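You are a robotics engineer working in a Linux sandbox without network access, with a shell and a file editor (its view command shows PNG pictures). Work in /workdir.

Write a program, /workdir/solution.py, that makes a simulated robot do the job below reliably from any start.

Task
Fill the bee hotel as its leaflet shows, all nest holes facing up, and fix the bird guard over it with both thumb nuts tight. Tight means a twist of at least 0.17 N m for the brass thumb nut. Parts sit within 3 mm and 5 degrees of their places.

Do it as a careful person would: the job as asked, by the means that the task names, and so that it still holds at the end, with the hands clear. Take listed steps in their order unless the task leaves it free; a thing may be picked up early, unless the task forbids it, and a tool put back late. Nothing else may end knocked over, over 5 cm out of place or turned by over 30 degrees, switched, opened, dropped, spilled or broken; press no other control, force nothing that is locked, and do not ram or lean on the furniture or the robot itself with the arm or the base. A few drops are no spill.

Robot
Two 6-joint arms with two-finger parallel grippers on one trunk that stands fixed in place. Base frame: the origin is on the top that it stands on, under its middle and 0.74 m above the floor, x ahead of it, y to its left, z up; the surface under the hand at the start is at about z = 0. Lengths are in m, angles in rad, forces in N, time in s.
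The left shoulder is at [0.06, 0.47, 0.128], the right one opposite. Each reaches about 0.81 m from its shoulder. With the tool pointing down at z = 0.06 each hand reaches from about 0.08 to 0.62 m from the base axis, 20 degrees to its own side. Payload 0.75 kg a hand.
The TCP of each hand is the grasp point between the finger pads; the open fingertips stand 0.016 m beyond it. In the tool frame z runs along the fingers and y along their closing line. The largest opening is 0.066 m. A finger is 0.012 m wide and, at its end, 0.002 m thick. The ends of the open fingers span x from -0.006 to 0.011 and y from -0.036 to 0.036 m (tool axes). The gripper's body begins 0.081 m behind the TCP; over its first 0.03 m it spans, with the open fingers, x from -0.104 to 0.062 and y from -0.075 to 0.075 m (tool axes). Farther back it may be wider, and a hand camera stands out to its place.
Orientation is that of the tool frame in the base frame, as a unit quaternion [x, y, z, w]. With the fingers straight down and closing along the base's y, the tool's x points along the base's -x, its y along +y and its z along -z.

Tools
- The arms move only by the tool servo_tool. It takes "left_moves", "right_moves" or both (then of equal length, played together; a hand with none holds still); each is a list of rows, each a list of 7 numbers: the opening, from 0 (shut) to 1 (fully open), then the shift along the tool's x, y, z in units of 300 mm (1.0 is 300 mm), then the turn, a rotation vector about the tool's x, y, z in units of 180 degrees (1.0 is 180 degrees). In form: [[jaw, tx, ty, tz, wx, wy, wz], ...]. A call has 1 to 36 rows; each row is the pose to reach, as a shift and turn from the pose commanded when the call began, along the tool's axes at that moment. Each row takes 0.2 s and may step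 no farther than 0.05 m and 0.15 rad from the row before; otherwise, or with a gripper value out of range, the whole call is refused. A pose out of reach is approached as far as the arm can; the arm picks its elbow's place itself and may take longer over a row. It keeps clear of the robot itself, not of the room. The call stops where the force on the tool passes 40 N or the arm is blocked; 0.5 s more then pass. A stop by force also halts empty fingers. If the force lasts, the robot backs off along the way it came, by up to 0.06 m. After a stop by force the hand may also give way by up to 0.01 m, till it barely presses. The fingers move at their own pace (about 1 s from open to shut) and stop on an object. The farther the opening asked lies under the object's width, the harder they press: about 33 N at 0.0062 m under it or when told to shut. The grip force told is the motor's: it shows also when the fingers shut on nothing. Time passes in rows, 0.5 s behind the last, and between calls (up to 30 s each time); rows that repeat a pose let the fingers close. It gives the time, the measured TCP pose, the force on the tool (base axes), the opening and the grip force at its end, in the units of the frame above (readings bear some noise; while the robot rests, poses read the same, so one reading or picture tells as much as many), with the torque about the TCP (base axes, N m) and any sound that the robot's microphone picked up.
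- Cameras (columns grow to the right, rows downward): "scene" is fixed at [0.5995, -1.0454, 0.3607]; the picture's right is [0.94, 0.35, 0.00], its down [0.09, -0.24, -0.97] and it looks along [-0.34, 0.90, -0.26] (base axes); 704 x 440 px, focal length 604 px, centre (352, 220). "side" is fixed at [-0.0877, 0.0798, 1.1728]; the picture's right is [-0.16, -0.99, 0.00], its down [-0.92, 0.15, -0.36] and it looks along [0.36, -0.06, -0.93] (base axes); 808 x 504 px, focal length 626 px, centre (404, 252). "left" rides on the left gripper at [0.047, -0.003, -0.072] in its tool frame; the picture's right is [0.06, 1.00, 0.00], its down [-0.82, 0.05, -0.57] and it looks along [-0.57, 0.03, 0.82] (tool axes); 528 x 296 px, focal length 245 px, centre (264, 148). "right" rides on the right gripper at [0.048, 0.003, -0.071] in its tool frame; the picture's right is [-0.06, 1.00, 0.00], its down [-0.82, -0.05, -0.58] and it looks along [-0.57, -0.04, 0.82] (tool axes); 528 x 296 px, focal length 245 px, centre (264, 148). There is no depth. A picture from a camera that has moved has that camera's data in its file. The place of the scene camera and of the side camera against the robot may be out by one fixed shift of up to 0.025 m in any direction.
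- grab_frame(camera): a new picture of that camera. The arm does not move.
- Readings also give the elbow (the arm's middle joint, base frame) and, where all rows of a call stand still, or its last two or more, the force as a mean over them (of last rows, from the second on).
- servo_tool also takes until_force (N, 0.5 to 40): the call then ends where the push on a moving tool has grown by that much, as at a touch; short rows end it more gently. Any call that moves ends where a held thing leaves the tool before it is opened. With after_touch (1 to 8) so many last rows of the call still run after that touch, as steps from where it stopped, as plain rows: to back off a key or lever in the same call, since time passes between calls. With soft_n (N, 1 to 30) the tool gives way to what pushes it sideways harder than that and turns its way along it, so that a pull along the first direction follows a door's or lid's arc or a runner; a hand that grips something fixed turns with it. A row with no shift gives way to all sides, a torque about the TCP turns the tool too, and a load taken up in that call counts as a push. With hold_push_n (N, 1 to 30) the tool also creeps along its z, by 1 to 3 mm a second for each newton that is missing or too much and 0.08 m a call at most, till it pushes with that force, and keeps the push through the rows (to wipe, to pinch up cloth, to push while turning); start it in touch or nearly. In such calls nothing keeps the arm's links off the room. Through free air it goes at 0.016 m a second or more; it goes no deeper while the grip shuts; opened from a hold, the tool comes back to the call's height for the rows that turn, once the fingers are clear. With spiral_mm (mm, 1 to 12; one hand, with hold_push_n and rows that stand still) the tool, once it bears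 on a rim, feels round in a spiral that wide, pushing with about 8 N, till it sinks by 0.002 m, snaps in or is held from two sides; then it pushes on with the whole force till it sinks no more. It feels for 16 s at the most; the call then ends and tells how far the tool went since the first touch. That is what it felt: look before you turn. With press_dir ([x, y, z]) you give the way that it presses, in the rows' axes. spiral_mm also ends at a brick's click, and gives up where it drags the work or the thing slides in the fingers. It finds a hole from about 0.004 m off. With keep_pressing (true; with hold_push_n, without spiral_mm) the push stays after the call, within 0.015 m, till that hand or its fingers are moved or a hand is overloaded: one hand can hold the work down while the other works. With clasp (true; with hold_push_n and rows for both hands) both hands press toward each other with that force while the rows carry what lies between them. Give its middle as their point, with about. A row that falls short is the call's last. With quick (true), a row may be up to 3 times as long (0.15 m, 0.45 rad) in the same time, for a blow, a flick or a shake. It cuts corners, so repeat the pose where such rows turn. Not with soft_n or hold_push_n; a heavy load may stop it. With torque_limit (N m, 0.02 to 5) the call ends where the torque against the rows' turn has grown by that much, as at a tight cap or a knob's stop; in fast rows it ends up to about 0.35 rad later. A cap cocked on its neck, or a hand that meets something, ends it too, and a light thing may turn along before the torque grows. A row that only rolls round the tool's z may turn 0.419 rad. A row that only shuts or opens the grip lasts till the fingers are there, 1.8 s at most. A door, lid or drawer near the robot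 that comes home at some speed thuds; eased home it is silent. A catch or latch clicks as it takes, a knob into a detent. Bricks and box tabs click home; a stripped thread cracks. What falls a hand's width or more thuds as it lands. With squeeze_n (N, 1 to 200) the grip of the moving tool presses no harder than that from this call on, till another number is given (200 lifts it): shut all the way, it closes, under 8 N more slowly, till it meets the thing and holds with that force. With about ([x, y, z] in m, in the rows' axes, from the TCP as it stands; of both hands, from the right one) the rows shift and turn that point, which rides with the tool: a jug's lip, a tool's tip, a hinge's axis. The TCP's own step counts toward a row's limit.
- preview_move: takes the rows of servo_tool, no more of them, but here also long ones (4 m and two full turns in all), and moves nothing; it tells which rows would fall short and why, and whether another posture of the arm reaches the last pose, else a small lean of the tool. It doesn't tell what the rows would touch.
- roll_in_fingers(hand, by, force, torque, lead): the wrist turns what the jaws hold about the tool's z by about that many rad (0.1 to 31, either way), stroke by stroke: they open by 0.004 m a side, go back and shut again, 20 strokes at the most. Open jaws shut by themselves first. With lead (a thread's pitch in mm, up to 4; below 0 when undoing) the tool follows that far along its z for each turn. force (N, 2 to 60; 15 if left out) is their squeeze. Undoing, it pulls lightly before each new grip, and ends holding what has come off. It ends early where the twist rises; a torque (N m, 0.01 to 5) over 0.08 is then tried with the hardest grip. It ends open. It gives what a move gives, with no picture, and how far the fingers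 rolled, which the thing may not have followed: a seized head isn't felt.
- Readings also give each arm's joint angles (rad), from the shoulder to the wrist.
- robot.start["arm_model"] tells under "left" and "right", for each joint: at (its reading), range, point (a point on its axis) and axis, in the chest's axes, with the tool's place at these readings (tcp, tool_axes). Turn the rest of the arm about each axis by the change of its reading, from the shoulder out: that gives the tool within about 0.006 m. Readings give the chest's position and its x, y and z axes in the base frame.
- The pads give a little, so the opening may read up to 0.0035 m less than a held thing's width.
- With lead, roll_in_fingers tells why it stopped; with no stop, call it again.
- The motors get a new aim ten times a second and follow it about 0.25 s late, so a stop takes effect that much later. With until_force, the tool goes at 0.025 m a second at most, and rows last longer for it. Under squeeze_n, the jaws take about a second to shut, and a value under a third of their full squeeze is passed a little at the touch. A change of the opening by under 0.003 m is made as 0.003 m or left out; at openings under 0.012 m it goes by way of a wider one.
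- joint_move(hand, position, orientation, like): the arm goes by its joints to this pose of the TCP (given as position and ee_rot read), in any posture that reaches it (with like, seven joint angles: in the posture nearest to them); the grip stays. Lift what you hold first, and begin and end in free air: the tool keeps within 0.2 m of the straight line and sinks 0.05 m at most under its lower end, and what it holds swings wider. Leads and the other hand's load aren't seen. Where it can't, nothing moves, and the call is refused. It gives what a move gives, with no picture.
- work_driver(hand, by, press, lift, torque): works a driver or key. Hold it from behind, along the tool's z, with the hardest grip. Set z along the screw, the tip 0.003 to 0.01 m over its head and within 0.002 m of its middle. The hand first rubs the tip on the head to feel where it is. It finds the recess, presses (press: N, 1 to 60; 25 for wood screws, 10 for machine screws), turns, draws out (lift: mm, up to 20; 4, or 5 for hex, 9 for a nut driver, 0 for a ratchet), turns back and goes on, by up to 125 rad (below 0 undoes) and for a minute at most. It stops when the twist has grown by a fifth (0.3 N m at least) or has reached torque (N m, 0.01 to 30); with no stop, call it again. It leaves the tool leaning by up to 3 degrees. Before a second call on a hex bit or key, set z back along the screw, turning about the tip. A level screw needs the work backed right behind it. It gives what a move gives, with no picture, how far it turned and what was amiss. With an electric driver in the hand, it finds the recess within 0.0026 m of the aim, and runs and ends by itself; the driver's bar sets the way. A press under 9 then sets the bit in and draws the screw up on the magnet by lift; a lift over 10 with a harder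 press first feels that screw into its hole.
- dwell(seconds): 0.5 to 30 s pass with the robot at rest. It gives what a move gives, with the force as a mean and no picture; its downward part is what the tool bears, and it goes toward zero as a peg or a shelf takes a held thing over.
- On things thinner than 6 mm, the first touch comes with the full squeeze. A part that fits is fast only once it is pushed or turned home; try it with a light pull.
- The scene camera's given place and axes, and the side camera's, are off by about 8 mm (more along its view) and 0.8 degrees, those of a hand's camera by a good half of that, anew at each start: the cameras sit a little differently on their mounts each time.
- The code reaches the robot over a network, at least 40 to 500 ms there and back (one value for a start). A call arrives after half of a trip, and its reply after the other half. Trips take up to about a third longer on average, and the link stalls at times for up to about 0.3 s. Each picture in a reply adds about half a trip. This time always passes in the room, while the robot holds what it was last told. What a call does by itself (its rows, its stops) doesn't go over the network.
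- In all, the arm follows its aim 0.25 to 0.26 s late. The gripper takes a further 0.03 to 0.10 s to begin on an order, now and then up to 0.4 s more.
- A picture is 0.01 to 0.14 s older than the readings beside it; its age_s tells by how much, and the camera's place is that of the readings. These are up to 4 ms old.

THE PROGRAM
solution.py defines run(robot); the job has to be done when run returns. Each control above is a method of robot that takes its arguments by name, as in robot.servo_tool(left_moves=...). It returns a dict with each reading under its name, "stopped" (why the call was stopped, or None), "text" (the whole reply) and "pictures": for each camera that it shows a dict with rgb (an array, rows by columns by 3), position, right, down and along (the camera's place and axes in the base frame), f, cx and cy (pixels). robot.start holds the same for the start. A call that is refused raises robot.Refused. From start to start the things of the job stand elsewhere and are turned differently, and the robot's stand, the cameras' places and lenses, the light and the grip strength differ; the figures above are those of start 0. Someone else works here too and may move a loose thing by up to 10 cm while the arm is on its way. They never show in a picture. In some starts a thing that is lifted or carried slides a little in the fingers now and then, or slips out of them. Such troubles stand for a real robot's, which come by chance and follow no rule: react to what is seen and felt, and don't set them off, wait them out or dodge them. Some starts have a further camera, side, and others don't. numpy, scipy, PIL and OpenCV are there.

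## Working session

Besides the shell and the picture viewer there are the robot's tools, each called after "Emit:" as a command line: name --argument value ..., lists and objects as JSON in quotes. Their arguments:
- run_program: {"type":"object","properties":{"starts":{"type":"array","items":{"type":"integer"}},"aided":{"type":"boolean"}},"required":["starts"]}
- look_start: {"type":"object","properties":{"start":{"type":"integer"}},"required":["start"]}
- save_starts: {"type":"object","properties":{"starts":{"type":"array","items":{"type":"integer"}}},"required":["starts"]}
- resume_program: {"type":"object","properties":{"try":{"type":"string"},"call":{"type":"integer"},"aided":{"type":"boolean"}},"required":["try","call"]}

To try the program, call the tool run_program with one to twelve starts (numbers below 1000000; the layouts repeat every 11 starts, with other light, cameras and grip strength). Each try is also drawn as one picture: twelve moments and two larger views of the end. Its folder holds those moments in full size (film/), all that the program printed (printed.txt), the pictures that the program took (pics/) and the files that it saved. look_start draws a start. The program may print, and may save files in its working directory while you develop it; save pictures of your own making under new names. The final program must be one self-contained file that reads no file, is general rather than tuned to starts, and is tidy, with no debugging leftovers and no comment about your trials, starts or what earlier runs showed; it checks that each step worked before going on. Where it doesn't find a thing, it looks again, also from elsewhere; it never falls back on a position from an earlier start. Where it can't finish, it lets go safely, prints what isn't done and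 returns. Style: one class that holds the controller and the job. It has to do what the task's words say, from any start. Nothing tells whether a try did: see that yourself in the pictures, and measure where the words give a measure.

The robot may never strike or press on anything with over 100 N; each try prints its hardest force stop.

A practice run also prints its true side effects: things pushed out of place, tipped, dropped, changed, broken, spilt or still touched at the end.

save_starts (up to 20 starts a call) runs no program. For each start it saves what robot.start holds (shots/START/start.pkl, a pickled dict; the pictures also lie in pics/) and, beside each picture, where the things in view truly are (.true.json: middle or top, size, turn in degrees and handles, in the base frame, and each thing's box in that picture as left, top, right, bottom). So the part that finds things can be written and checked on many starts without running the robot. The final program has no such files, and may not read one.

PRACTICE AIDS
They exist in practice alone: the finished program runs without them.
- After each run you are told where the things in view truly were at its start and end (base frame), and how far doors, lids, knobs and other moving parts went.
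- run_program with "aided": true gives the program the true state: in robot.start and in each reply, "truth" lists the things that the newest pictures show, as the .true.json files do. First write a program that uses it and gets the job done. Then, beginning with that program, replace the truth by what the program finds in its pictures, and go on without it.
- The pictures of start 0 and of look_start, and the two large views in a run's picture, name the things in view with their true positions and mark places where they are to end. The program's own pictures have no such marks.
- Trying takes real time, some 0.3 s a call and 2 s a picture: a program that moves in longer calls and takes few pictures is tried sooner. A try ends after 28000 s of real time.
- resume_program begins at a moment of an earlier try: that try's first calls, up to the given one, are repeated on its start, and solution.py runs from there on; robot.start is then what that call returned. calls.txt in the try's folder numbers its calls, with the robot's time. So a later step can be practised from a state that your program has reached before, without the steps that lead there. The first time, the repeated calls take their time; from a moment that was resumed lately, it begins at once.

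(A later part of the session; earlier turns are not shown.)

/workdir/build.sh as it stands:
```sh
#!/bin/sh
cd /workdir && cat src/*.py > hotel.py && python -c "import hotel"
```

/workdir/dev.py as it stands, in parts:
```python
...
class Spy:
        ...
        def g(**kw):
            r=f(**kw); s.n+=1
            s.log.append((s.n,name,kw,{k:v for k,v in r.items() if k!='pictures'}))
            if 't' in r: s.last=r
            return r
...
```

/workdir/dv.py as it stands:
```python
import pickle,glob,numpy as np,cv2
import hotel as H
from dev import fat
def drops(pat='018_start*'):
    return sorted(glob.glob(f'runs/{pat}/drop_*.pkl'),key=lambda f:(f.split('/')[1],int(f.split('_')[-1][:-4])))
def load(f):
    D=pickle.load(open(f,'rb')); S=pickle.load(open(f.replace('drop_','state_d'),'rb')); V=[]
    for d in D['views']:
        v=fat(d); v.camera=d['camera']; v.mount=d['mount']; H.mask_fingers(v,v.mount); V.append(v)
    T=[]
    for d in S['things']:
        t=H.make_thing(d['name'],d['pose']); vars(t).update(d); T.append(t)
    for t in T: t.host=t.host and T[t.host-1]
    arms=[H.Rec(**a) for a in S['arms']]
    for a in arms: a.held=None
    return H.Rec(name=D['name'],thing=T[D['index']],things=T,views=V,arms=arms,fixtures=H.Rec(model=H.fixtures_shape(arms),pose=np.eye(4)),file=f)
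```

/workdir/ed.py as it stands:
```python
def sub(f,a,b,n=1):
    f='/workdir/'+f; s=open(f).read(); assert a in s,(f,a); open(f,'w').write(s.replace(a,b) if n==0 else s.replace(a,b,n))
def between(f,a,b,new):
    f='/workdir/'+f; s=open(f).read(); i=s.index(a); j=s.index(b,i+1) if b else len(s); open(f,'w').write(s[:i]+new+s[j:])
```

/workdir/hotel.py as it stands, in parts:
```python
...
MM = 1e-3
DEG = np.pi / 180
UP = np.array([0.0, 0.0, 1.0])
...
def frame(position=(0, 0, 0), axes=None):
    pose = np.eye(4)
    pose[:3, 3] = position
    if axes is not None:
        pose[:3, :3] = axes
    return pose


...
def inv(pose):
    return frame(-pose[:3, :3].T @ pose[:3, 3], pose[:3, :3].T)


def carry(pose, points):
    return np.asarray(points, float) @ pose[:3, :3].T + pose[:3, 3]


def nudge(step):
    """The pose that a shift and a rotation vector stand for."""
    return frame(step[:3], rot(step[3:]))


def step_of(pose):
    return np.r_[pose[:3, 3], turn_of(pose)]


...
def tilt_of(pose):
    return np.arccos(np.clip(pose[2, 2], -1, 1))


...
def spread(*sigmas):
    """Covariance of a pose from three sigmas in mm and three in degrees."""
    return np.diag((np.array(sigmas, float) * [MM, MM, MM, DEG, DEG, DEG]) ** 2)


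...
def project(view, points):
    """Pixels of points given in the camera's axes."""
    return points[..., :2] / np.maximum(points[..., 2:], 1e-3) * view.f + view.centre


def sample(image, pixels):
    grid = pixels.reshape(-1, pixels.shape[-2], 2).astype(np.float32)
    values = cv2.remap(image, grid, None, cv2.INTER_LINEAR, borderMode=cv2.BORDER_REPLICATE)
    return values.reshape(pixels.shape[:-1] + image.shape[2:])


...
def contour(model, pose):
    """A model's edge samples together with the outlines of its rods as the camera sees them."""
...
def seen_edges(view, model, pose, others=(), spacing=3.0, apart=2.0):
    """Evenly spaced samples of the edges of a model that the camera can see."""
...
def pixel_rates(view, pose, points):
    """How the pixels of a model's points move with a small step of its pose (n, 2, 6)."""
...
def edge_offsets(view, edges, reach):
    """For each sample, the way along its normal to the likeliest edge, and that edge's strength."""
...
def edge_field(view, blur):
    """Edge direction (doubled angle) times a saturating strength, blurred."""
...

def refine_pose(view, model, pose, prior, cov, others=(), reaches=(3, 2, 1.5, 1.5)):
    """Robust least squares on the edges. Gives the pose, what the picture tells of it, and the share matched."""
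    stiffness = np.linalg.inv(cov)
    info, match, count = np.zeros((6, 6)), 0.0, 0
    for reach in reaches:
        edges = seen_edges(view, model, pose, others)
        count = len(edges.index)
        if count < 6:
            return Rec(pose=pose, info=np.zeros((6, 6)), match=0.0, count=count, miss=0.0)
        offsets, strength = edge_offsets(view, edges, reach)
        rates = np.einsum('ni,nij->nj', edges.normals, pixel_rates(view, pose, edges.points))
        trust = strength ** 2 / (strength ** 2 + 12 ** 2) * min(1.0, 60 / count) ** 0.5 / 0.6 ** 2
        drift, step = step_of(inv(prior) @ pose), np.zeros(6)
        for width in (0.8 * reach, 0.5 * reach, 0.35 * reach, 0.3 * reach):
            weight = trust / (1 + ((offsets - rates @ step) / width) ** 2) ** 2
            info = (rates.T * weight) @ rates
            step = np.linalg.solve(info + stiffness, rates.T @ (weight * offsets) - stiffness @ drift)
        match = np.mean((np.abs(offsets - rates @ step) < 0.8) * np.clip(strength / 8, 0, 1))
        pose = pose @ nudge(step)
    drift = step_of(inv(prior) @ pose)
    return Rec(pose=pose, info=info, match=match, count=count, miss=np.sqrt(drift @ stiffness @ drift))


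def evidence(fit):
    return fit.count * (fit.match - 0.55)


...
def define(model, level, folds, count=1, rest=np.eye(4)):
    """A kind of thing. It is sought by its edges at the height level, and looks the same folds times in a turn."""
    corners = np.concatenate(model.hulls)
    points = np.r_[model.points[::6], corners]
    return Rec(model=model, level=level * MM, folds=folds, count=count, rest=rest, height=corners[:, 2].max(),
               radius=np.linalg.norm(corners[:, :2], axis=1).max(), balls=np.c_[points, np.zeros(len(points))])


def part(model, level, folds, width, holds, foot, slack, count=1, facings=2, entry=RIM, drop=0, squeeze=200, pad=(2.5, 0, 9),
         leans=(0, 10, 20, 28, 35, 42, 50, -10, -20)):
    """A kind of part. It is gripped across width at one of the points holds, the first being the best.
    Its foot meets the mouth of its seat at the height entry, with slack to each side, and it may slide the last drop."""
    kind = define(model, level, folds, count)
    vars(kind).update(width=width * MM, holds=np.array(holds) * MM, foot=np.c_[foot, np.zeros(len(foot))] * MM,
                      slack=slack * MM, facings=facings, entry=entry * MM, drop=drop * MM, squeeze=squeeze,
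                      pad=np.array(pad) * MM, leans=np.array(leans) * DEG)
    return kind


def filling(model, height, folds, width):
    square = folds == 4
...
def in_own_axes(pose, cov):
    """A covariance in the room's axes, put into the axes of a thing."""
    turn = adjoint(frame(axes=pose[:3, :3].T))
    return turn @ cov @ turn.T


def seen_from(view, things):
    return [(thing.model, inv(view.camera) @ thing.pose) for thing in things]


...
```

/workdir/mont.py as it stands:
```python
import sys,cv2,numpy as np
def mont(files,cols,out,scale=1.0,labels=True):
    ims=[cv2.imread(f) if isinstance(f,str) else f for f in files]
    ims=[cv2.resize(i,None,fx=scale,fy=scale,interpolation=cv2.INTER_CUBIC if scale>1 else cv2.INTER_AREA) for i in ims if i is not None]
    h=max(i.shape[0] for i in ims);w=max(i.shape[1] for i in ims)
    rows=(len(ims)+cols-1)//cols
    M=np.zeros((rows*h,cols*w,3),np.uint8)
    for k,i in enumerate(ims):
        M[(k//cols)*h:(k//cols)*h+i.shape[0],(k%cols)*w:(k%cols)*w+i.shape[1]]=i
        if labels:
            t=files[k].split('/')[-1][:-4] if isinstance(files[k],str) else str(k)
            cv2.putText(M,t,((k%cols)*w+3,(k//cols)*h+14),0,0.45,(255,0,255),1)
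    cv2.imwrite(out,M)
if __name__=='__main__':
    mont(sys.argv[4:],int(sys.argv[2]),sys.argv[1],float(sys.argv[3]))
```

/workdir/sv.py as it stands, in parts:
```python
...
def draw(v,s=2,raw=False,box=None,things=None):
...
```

View /workdir/v/a.png

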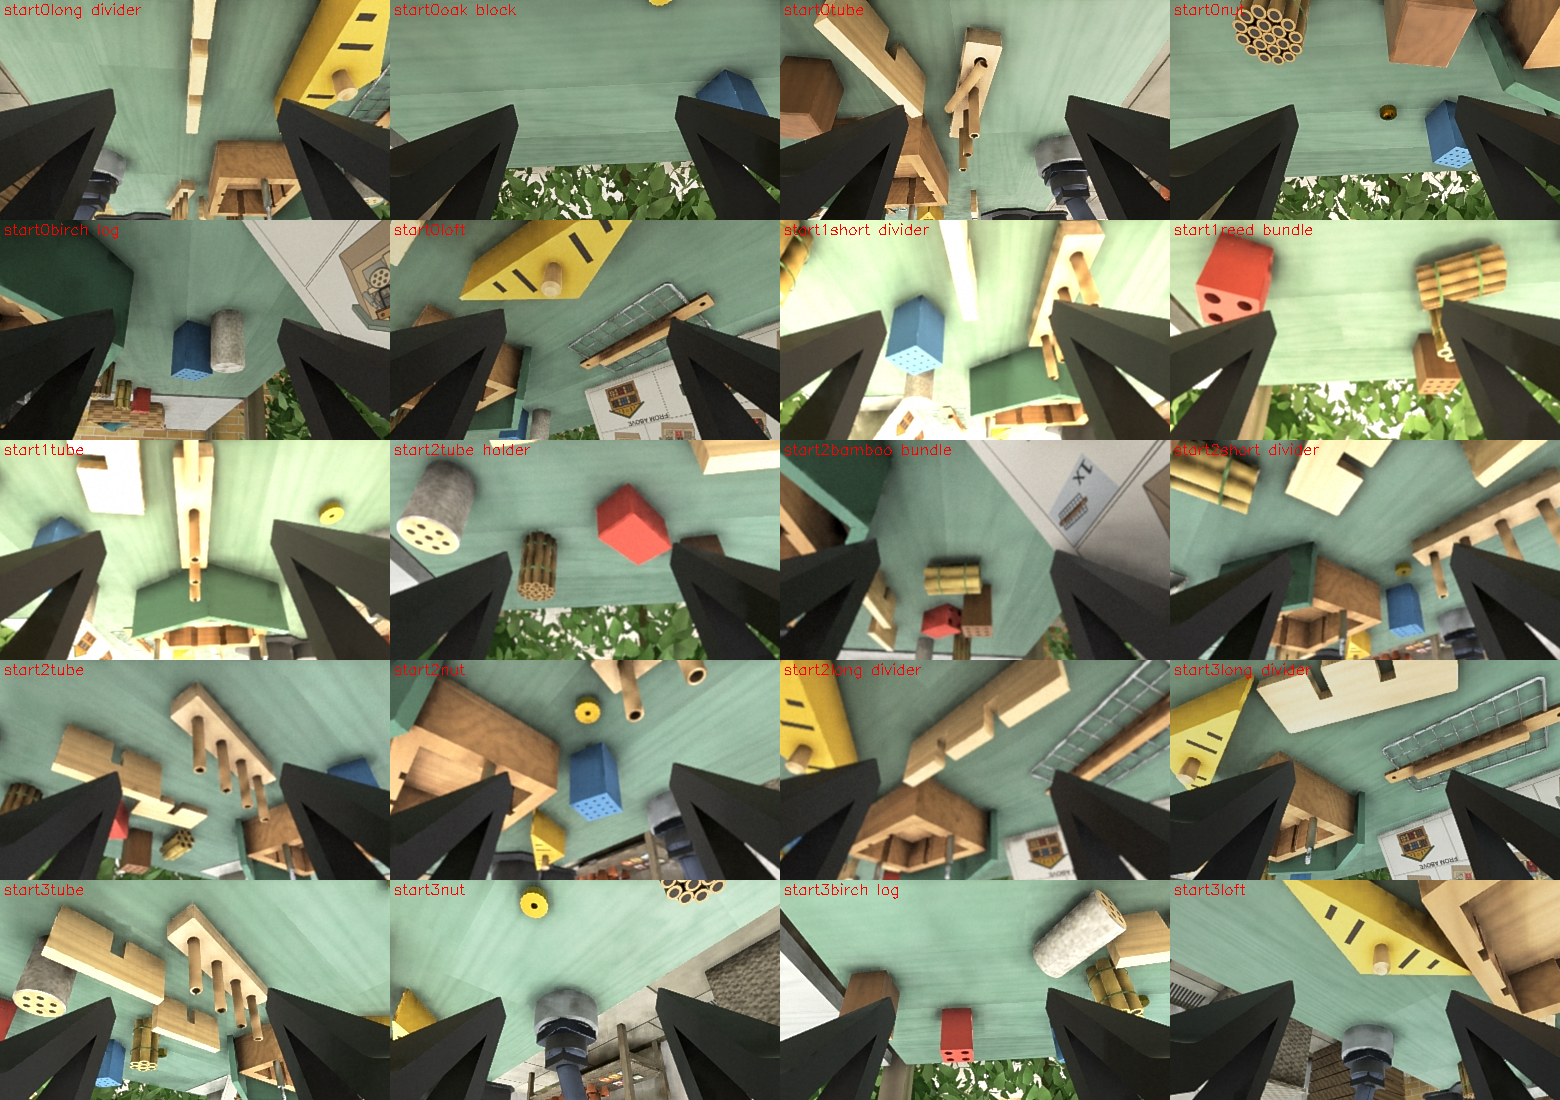

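```bash
cd /workdir && cat > src/d_hull.py <<'E'


# ---------------------------------------------------------------- finding what has fallen

def covered(view, things):
    """The pixels that these things take up, with a margin."""
    mask = np.zeros(view.free.shape, np.uint8)
    for thing in things:
        for hull in thing.model.hulls:
            points = carry(inv(view.camera) @ thing.pose, hull)
            if points[:, 2].max() > 0.03 and np.ptp(hull[:, 0]) < 1:
                cv2.fillConvexPoly(mask, cv2.convexHull(project(view, np.maximum(points, [-9, -9, 0.02])).round().astype(np.int32)), 1)
    return cv2.dilate(mask, np.ones((5, 5), np.uint8)) > 0


def table_points(view):
    """Where each pixel's ray meets the table's plane."""
    pixels = np.dstack(np.meshgrid(np.arange(view.size[0]), np.arange(view.size[1])))
    rays = np.dstack([(pixels - view.centre) / view.f, np.ones(view.free.shape)]) @ view.camera[:3, :3].T
    return view.camera[:2, 3] + rays[..., :2] * view.camera[2, 3] / np.maximum(-rays[..., 2:], 0.05)


def silhouettes(views, things):
    """For each picture a map: -1 where it shows bare table, 1 where something unknown hides the table, else 0."""
    maps, grounds, votes = [], [], np.zeros((2, 150, 200))
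    for view in views:
        ground = table_points(view)
        clear = (view.free > 0) & ~covered(view, things) & (np.linalg.norm(ground - view.camera[:2, 3], axis=2) < 0.7)
        colour = np.log(cv2.GaussianBlur(view.rgb, (0, 0), 1.0) + 6)
        hue = colour[..., ::2] - colour[..., 1:2]
        sure = clear & (np.abs(ground - (0.35, 0)) < (0.3, 0.6)).all(2)
        change = np.linalg.norm(hue - np.median(hue[sure], 0), axis=2) if sure.sum() > 2000 else None
        bare = clear & False if change is None else change < np.clip(3.5 * np.median(change[sure]), 0.08, 0.16)
        cells = np.clip((ground + (0.4, 1.0)) / 0.01, 0, (149, 199)).astype(int)
        for vote, shown in zip(votes, (clear & bare, clear & ~bare)):
            vote[cells[shown, 0], cells[shown, 1]] += 1
        maps.append(clear * (change is not None) * np.where(bare, -1, 1))
        grounds.append(cells)
    count, labels, stats, _ = cv2.connectedComponentsWithStats(cv2.morphologyEx((votes[0] > votes[1]).astype(np.uint8), cv2.MORPH_OPEN, None))
    table = np.zeros(labels.shape, np.uint8)
    wide = np.isin(labels, 1 + np.flatnonzero(stats[1:, 4] > 0.15 * stats[1:, 4].max(initial=0)))
    if wide.any():
        cv2.fillConvexPoly(table, cv2.convexHull(cv2.findNonZero(wide.astype(np.uint8))), 1)
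    table = cv2.erode(table, None)
    return [(each * table[cells[..., 0], cells[..., 1]]).astype(np.float32) for each, cells in zip(maps, grounds)]
E
./build.sh; cat > t20.py <<'E'
from dv import *
from hotel import *
from mont import mont
import sys,time
ims=[]
F=drops()
for i in map(int,sys.argv[1:]):
    d=load(F[i]); K=[t for t in d.things if not t.lost]+[d.fixtures]
    t=time.time(); M=silhouettes(d.views,K); print(time.time()-t)
    for v,m in list(zip(d.views,M))[::2][:3]:
        im=v.rgb[:,:,::-1].copy(); im[m>0]=im[m>0]*.5+(127,0,127); im[m==0]*=.35; ims.append(im.astype(np.uint8))
mont(ims,3,'v/a.png',labels=False)
E
python t20.py 2 6 8 10 18
```

```text
0.253664493560791
0.22235107421875
0.22741365432739258
0.1938157081604004
0.22561097145080566
```

View /workdir/v/a.png

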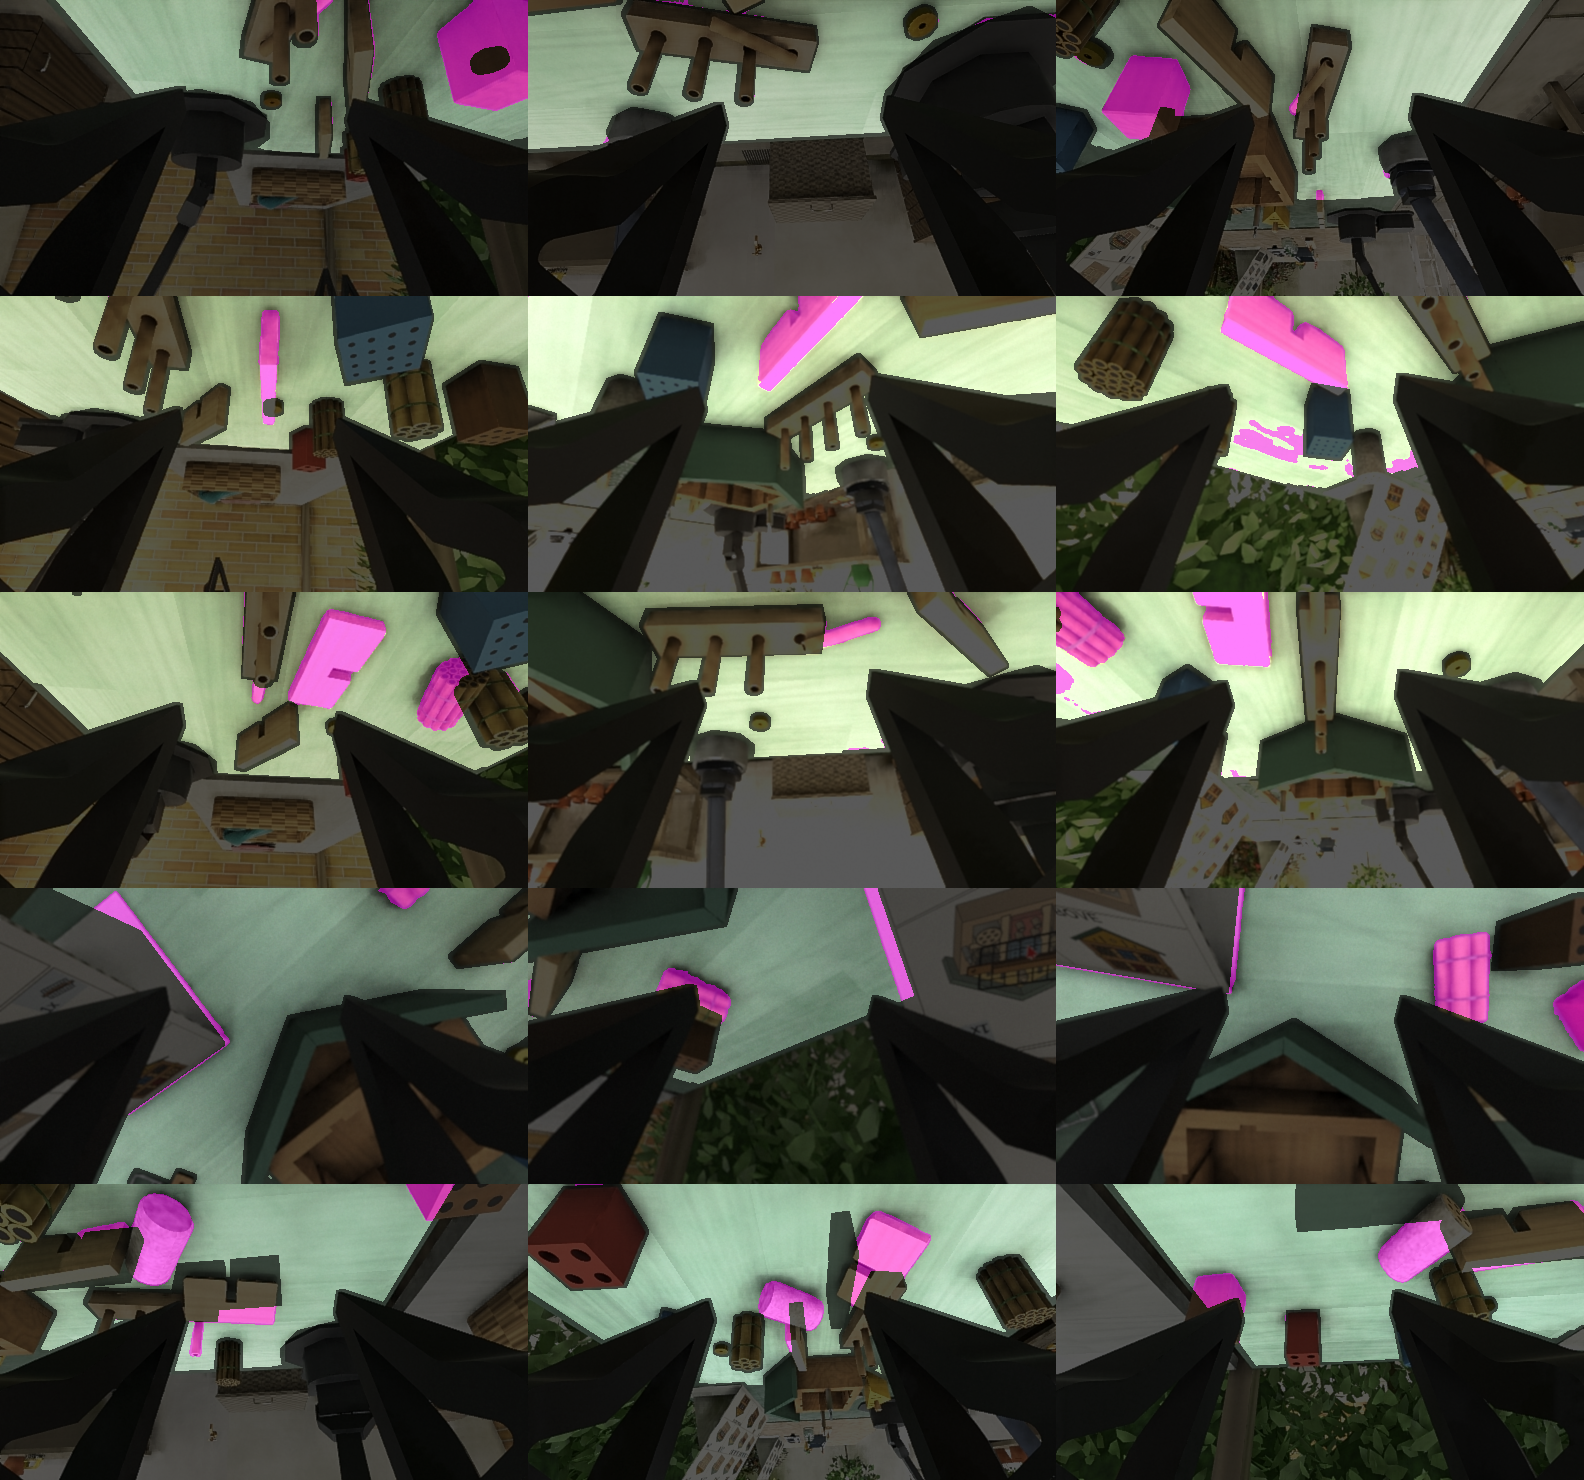

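```bash
cd /workdir && python - <<'E'
from ed import *
between('src/a_geo.py','def refine_pose(','def evidence(','''def edge_terms(view, model, pose, others, reach):
    """For each edge sample: its offset in pixels, its strength, its weight, and how it moves with the pose."""
    edges = seen_edges(view, model, pose, others)
    if len(edges.index) < 6:
        return np.zeros((0, 9))
    offsets, strength = edge_offsets(view, edges, reach)
    trust = strength ** 2 / (strength ** 2 + 12 ** 2) * min(1.0, 60 / len(offsets)) ** 0.5 / 0.6 ** 2
    return np.c_[offsets, strength, trust, np.einsum('ni,nij->nj', edges.normals, pixel_rates(view, pose, edges.points))]


def refine(terms_at, pose, prior, cov, reaches):
    """Robust least squares on edge terms. Gives the pose, what the pictures tell of it, and the share matched."""
    stiffness = np.linalg.inv(cov)
    for reach in reaches:
        terms = terms_at(pose, reach)
        if not len(terms):
            return Rec(pose=pose, info=np.zeros((6, 6)), match=0.0, count=0, miss=0.0)
        (offsets, strength, trust), rates = terms[:, :3].T, terms[:, 3:]
        drift, step = step_of(inv(prior) @ pose), np.zeros(6)
        for width in (0.8 * reach, 0.5 * reach, 0.35 * reach, 0.3 * reach):
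            weight = trust / (1 + ((offsets - rates @ step) / width) ** 2) ** 2
            info = (rates.T * weight) @ rates
            step = np.linalg.solve(info + stiffness, rates.T @ (weight * offsets) - stiffness @ drift)
        match = np.mean((np.abs(offsets - rates @ step) < 0.8) * np.clip(strength / 8, 0, 1))
        pose = pose @ nudge(step)
    drift = step_of(inv(prior) @ pose)
    return Rec(pose=pose, info=info, match=match, count=len(terms), miss=np.sqrt(drift @ stiffness @ drift))


def refine_pose(view, model, pose, prior, cov, others=(), reaches=(3, 2, 1.5, 1.5)):
    return refine(lambda pose, reach: edge_terms(view, model, pose, others, reach), pose, prior, cov, reaches)


''')
s=open('src/d_hull.py').read()
s+='''

def refine_in_views(views, model, pose, things, reaches=(4, 3, 2, 1.5, 1.5), doubt=spread(6, 6, 6, 8, 8, 8)):
    """Moves a pose in the room onto the edges of several pictures at once."""
    near = [thing for thing in things if np.linalg.norm(thing.pose[:2, 3] - pose[:2, 3]) < 0.22]
    shots = [(view, inv(view.camera), seen_from(view, near)) for view in views]

    def terms_at(pose, reach):
        return np.concatenate([edge_terms(view, model, back @ pose, others, reach) for view, back, others in shots])

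    return refine(terms_at, pose, pose, in_own_axes(pose, doubt), reaches)


def strange_edges(view, things):
    """The picture's edge field without the edges of these things."""
    mask = np.zeros(view.free.shape, np.uint8)
    for thing in things:
        pixels = project(view, carry(inv(view.camera) @ thing.pose, contour(thing.model, inv(view.camera) @ thing.pose)[0]))
        pixels = seen_edges(view, thing.model, inv(view.camera) @ thing.pose, spacing=1.5, apart=0).pixels.round().astype(int)
        mask[pixels[:, 1], pixels[:, 0]] = 1
    mask[[0, -1]] = mask[:, [0, -1]] = 1
    return edge_field(view, 0) * (1 - cv2.dilate(mask, np.ones((3, 3), np.uint8)))[..., None]


def aspects(kind, count=160, samples=28):
    """For many directions from a thing's middle, some samples of the edges that are seen from there."""
    height, turn = 1 - (2 * np.arange(count) + 1) / count, np.arange(count) * np.pi * (3 - np.sqrt(5))
    directions = np.c_[np.sqrt(1 - height ** 2)[:, None] * np.c_[np.cos(turn), np.sin(turn)], height]
    view = Rec(f=245, centre=np.array([200, 200]), size=np.array([400, 400]), free=np.ones((400, 400)))
    tables = []
    for direction in directions:
        across = np.cross(direction, UP) / np.linalg.norm(direction[:2])
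        pose = inv(frame(kind.middle + 0.27 * direction, np.c_[across, np.cross(-direction, across), -direction]))
        points, tangents, _ = contour(kind.model, pose)
        index = seen_edges(view, kind.model, pose, spacing=2, apart=0).index
        index = index[np.linspace(0, len(index) - 1, samples).astype(int)]
        tables.append(np.r_[points[index], points[index] + tangents[index] * MM] - kind.middle)
    return directions.astype(np.float32), np.float32(tables)


def rate_cloud(views, layers, aspect, axes, middles):
    """How well each pose of a cloud fits the edges and silhouettes that are stacked in each view's layers."""
    directions, tables = aspect
    total = 0
    for view, layer in zip(views, layers):
        back = inv(view.camera)
        turns, places = np.float32(back[:3, :3] @ axes), np.float32(carry(back, middles))[:, None]
        points = tables[np.argmin((places @ turns)[:, 0] @ directions.T, 1)] @ turns.transpose(0, 2, 1)
        pixels, ahead = np.split(project(view, points + places), 2, 1)
        run, found = ahead - pixels, sample(layer, pixels)
        along = found[..., 0] * (run[..., 1] ** 2 - run[..., 0] ** 2) - 2 * found[..., 1] * run[..., 0] * run[..., 1]
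        inner = sample(layer, 0.7 * pixels + 0.3 * project(view, places))[..., 2]
        total = total + (along / ((run ** 2).sum(2) + 0.01) + np.where(inner < 0, inner, 0.3 * inner)).mean(1)
    return total / len(views)


def strange_places(views, maps, centre, span):
    """The points of the room where the pictures agree that something unknown is."""
    ticks = np.arange(-span, span, 0.006)
    points = np.stack(np.meshgrid(centre[0] + ticks, centre[1] + ticks, [0.005, 0.012, 0.024, 0.04, 0.06]), -1).reshape(len(ticks), -1, 3)
    votes = np.array([sample(each, project(view, carry(inv(view.camera), points))) for view, each in zip(views, maps)])
    return points[np.where(votes < 0, 3 * votes, votes).sum(0) > 2.5]


def scatter(kind, places, things, count, rng):
    """A cloud of poses at these places, half of them as a thing may rest on a level top, each let down onto what is there."""
    tops = np.zeros((600, 600), np.float32)
    hulls = [carry(thing.pose, hull) for thing in things for hull in thing.model.hulls]
    for hull in sorted(hulls, key=lambda hull: hull[:, 2].max()):
        cv2.fillConvexPoly(tops, cv2.convexHull(np.int32((hull[:, :2] + (0.5, 0.9)) / 0.003)), hull[:, 2].max())
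    axes = Rotation.random(count, random_state=rng).as_matrix()
    rests = np.array([rest[:3, :3] for rest in kind.rests])[rng.integers(len(kind.rests), size=count // 2)]
    axes[::2] = Rotation.from_rotvec(rng.uniform(0, 2 * np.pi, (count // 2, 1)) * UP).as_matrix() @ rests
    middles = places[rng.integers(len(places), size=count)] * (1 - UP) + rng.normal(size=(count, 3)) * 0.004 * (1 - UP)
    corners = np.concatenate(kind.model.hulls) - kind.middle
    corners = corners[rng.permutation(len(corners))[:40]]
    points = np.r_[corners, corners * 0.5] @ axes.transpose(0, 2, 1) + middles[:, None]
    middles[:, 2] = (sample(cv2.erode(tops, None), (points[..., :2] + (0.5, 0.9)) / 0.003) - points[..., 2]).max(1)
    return axes, middles


def leaders(axes, middles, score, count, apart):
    """The indices of the best poses of a cloud, no more than a few from one place and posture."""
    cells = np.c_[middles / apart, 1.5 * np.abs(axes[:, :, 2])].round()
    order = np.argsort(-score)[:30 * count]
    return order[np.sort(np.unique(cells[order], axis=0, return_index=True)[1])[:count]]


def find_fallen(views, kind, things, fixtures, centre, span):
    """Seeks a thing that may lie any way up and on anything. Gives the best fit."""
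    rng, aspect = np.random.default_rng(0), aspects(kind)
    maps = silhouettes(views, things + [fixtures])
    fields = [strange_edges(view, things) for view in views]
    around = np.r_[centre, 0] + rng.normal(size=(3000, 3)) * 0.05
    strange = strange_places(views, maps, centre, span)
    places = np.r_[around, strange[rng.integers(len(strange), size=3000)]] if len(strange) else around
    axes, middles = scatter(kind, places, things, 30000, rng)
    size = np.linalg.norm(np.concatenate(kind.model.hulls) - kind.middle, axis=1).max()
    for blur, kept in ((4, 400), (3.5, 300), (3, 200), (2.5, 150), (2, 100), (1.5, 60), (1.2, 30), (1, 8)):
        layers = []
        for field, each in zip(fields, maps):
            field = cv2.GaussianBlur(field, (0, 0), blur) * blur
            layers.append(np.dstack([field / (0.7 + np.linalg.norm(field, axis=2, keepdims=True)), cv2.GaussianBlur(each, (0, 0), blur / 2)]))
        score = rate_cloud(views, layers, aspect, axes, middles)
        best = leaders(axes, middles, score, kept, 0.008)
        index = np.repeat(best, 8000 // kept if blur > 1 else 1)
        jitter = rng.normal(size=(len(index), 6)) * 0.9 * MM * blur * (np.diff(index, prepend=-1) == 0)[:, None]
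        axes, middles = Rotation.from_rotvec(jitter[:, 3:] * 1.5 / size).as_matrix() @ axes[index], middles[index] + jitter[:, :3]
    fits = [refine_in_views(views, kind.model, frame(middle, turn) @ frame(-kind.middle), things) for turn, middle in zip(axes, middles)]
    pose = max(fits, key=evidence).pose
    fits += [refine_in_views(views, kind.model, pose @ frame(kind.middle) @ nudge(np.r_[0, 0, 0, turn]) @ frame(-kind.middle), things)
             for turn in kind.twins]
    return sorted(fits, key=evidence)[::-1]
'''
open('src/d_hull.py','w').write(s)
sub('src/d_hull.py','''        pixels = project(view, carry(inv(view.camera) @ thing.pose, contour(thing.model, inv(view.camera) @ thing.pose)[0]))
''','')
sub('src/d_hull.py','''    return [(each * table[cells[..., 0], cells[..., 1]]).astype(np.float32) for each, cells in zip(maps, grounds)]''','''    return [np.pad((each * table[cells[..., 0], cells[..., 1]])[1:-1, 1:-1], 1).astype(np.float32) for each, cells in zip(maps, grounds)]''')
sub('src/b_parts.py','''    return Rec(model=model, level''','''    return Rec(middle=(corners.min(0) + corners.max(0)) / 2, model=model, level''')
sub('src/b_parts.py','''    return kind


def filling''','''    kind.rests = [nudge(np.r_[0, 0, 0, turn]) for turn in np.array([(0, 0, 0), (90, 0, 0), (-90, 0, 0), (180, 0, 0)]) * DEG]
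    kind.twins = np.array([(180, 0, 0), (0, 180, 0)]) * DEG
    return kind


def filling''')
E
./build.sh; cat > t21.py <<'E'
from dv import *
from hotel import *
from mont import mont
import sys,time,sv
np.set_printoptions(precision=2,suppress=True,linewidth=170)
ims=[]
F=drops(sys.argv[1]); 
for i in map(int,sys.argv[2:]) if sys.argv[2:] else range(len(F)):
    d=load(F[i]); K=[t for t in d.things if not t.lost]; th=d.thing; c=th.pose[:2,3].copy()
    t=time.time(); R=find_fallen(d.views,th.kind,K,d.fixtures,c,0.3); f=R[0]
    o=[g for g in R if g.pose[:3,2]@f.pose[:3,2]<0][:1]
    print(i,F[i][9:16],d.name,'%.0fs'%(time.time()-t),'match %.2f n %d ev %.0f'%(f.match,f.count,evidence(f)),'flip ev',[round(evidence(g)) for g in o],'mid',carry(f.pose,th.kind.middle)*1e3,'off %.0f'%(np.linalg.norm(carry(f.pose,th.kind.middle)[:2]-c)*1e3),'tilt %.0f'%(tilt_of(f.pose)/DEG),flush=True)
    th.pose=f.pose
    v=max(d.views,key=lambda v:len(seen_edges(v,th.model,inv(v.camera)@th.pose,seen_from(v,K)).index)); u=project(v,carry(inv(v.camera)@th.pose,th.kind.middle))
    s=2 if th.kind.radius>.03 else 3.2; w,h=160/s,120/s; x,y=np.clip(u[0],w,528-w),np.clip(u[1],h,296-h)
    im=sv.draw(v,s,False,(x-w,y-h,x+w,y+h),[th]).copy(); cv2.putText(im,str(i),(3,14),0,.5,(0,0,255),1); ims.append(cv2.resize(im,(320,240)))
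mont(ims,5,'v/a.png',labels=False)
E
python t21.py '018_start*'
```

```text
0 start0/ long divider 4s match 0.83 n 1708 ev 476 flip ev [299] mid [186.77 292.01  30.54] off 4 tilt 0
1 start0/ oak block 3s match 0.90 n 489 ev 172 flip ev [81] mid [ 350.52 -211.94   38.58] off 148 tilt 179
2 start0/ tube 3s match 0.80 n 390 ev 99 flip ev [96] mid [ 173.17 -202.13   29.81] off 45 tilt 90
3 start0/ nut 4s match 0.33 n 238 ev -51 flip ev [-52] mid [ 367.77 -227.31    4.18] off 45 tilt 105
4 start0/ birch log 2s match 0.72 n 272 ev 46 flip ev [27] mid [589.05 -99.8   37.24] off 131 tilt 178
5 start0/ loft 3s match 0.90 n 1964 ev 682 flip ev [484] mid [290.26 291.88  41.19] off 27 tilt 0
6 start1/ short divider 3s match 0.75 n 1037 ev 210 flip ev [115] mid [ 367.09 -179.35   31.19] off 26 tilt 0
7 start1/ reed bundle 4s match 0.50 n 654 ev -31 flip ev [-75] mid [ 481.35 -193.24   30.06] off 99 tilt 99
8 start1/ tube 3s match 0.85 n 349 ev 105 flip ev [102] mid [ 255.93 -200.06   23.1 ] off 50 tilt 67
9 start2/ tube holder 3s match 0.78 n 797 ev 185 flip ev [123] mid [ 503.46 -217.95   24.3 ] off 68 tilt 90
10 start2/ bamboo bundle 3s match 0.85 n 375 ev 112 flip ev [107] mid [530.87 -47.63  25.48] off 153 tilt 90
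11 start2/ short divider 3s match 0.81 n 940 ev 242 flip ev [161] mid [ 445.61 -131.25    7.24] off 44 tilt 89
12 start2/ tube 3s match 0.94 n 303 ev 118 flip ev [106] mid [ 257.36 -238.32   47.33] off 2 tilt 180
13 start2/ nut 3s match 0.82 n 343 ev 91 flip ev [21] mid [259.11 -51.02   7.1 ] off 1 tilt 1
14 start2/ long divider 4s match 0.83 n 1840 ev 512 flip ev [336] mid [213.42 366.51  30.51] off 3 tilt 0
15 start3/ long divider 3s match 0.90 n 1517 ev 524 flip ev [168] mid [243.21 372.55   7.43] off 25 tilt 90
16 start3/ tube 3s match 0.93 n 324 ev 123 flip ev [120] mid [ 250.94 -235.93   47.25] off 2 tilt 179
17 start3/ nut 3s match 0.85 n 250 ev 74 flip ev [26] mid [ 140.5  -127.31    6.31] off 56 tilt 1
18 start3/ birch log 3s match 0.71 n 392 ev 61 flip ev [41] mid [ 382.23 -229.13   23.28] off 107 tilt 89
19 start3/ loft 3s match 0.86 n 2056 ev 635 flip ev [-408] mid [180.32 196.92  41.19] off 12 tilt 0
```

View /workdir/v/a.png

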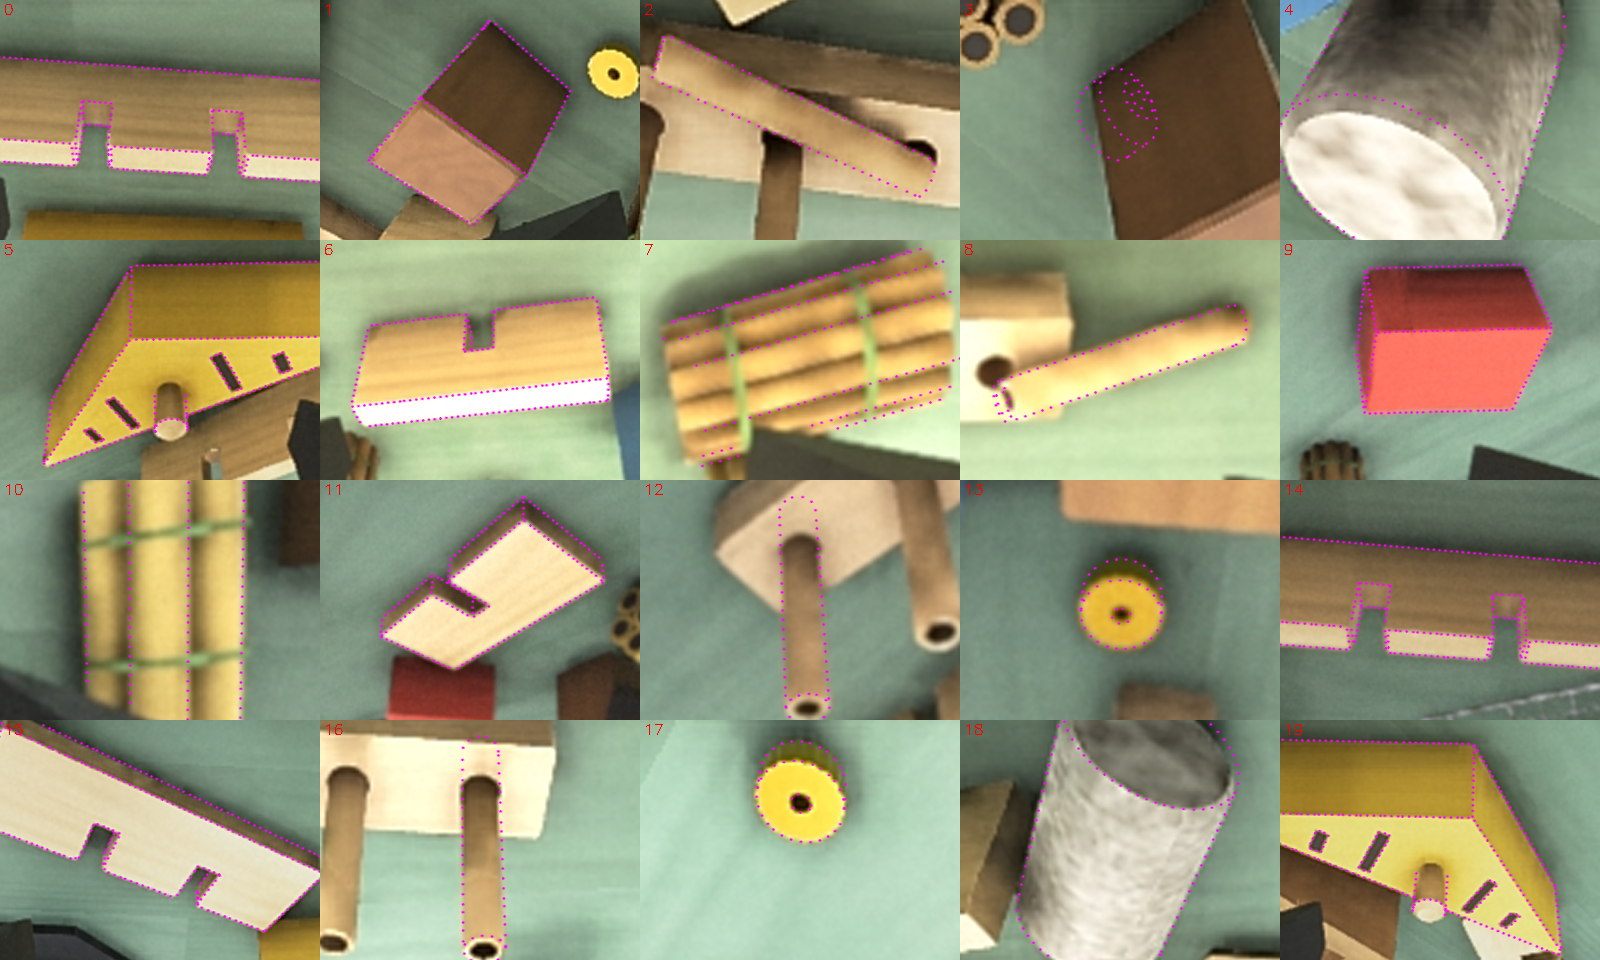

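```bash
cd /workdir && cat > t22.py <<'E'
from dv import *
from hotel import *
from mont import mont
F=drops(); ims=[]
for i in (2,8,10,7):
    d=load(F[i]); K=[t for t in d.things if not t.lost]; th=d.thing
    P=find_fallen(d.views,th.kind,K,d.fixtures,th.pose[:2,3],0.3)[0].pose
    for z,s in ((th.kind.height,1),(0,-1)):
        p=carry(P,UP*z); n=P[:3,2]*s
        V=[v for v in d.views if (project(v,carry(inv(v.camera),p))>5).all() and (project(v,carry(inv(v.camera),p))<v.size-5).all() and sample(v.free,project(v,carry(inv(v.camera),p))[None])[0]>.5]
        V.sort(key=lambda v:-(v.camera[:3,3]-p)@n/np.linalg.norm(v.camera[:3,3]-p))
        for v in V[:2]:
            u=project(v,carry(inv(v.camera),p)); w=40 if i<9 and i!=7 else 80
            ims.append(cv2.resize(cv2.getRectSubPix(v.rgb[:,:,::-1].astype(np.uint8),(w,w),tuple(u.tolist())),(280,280),interpolation=cv2.INTER_CUBIC))
mont(ims,4,'v/a.png',labels=False)
E
python t22.py
```

```text
(no output)
```

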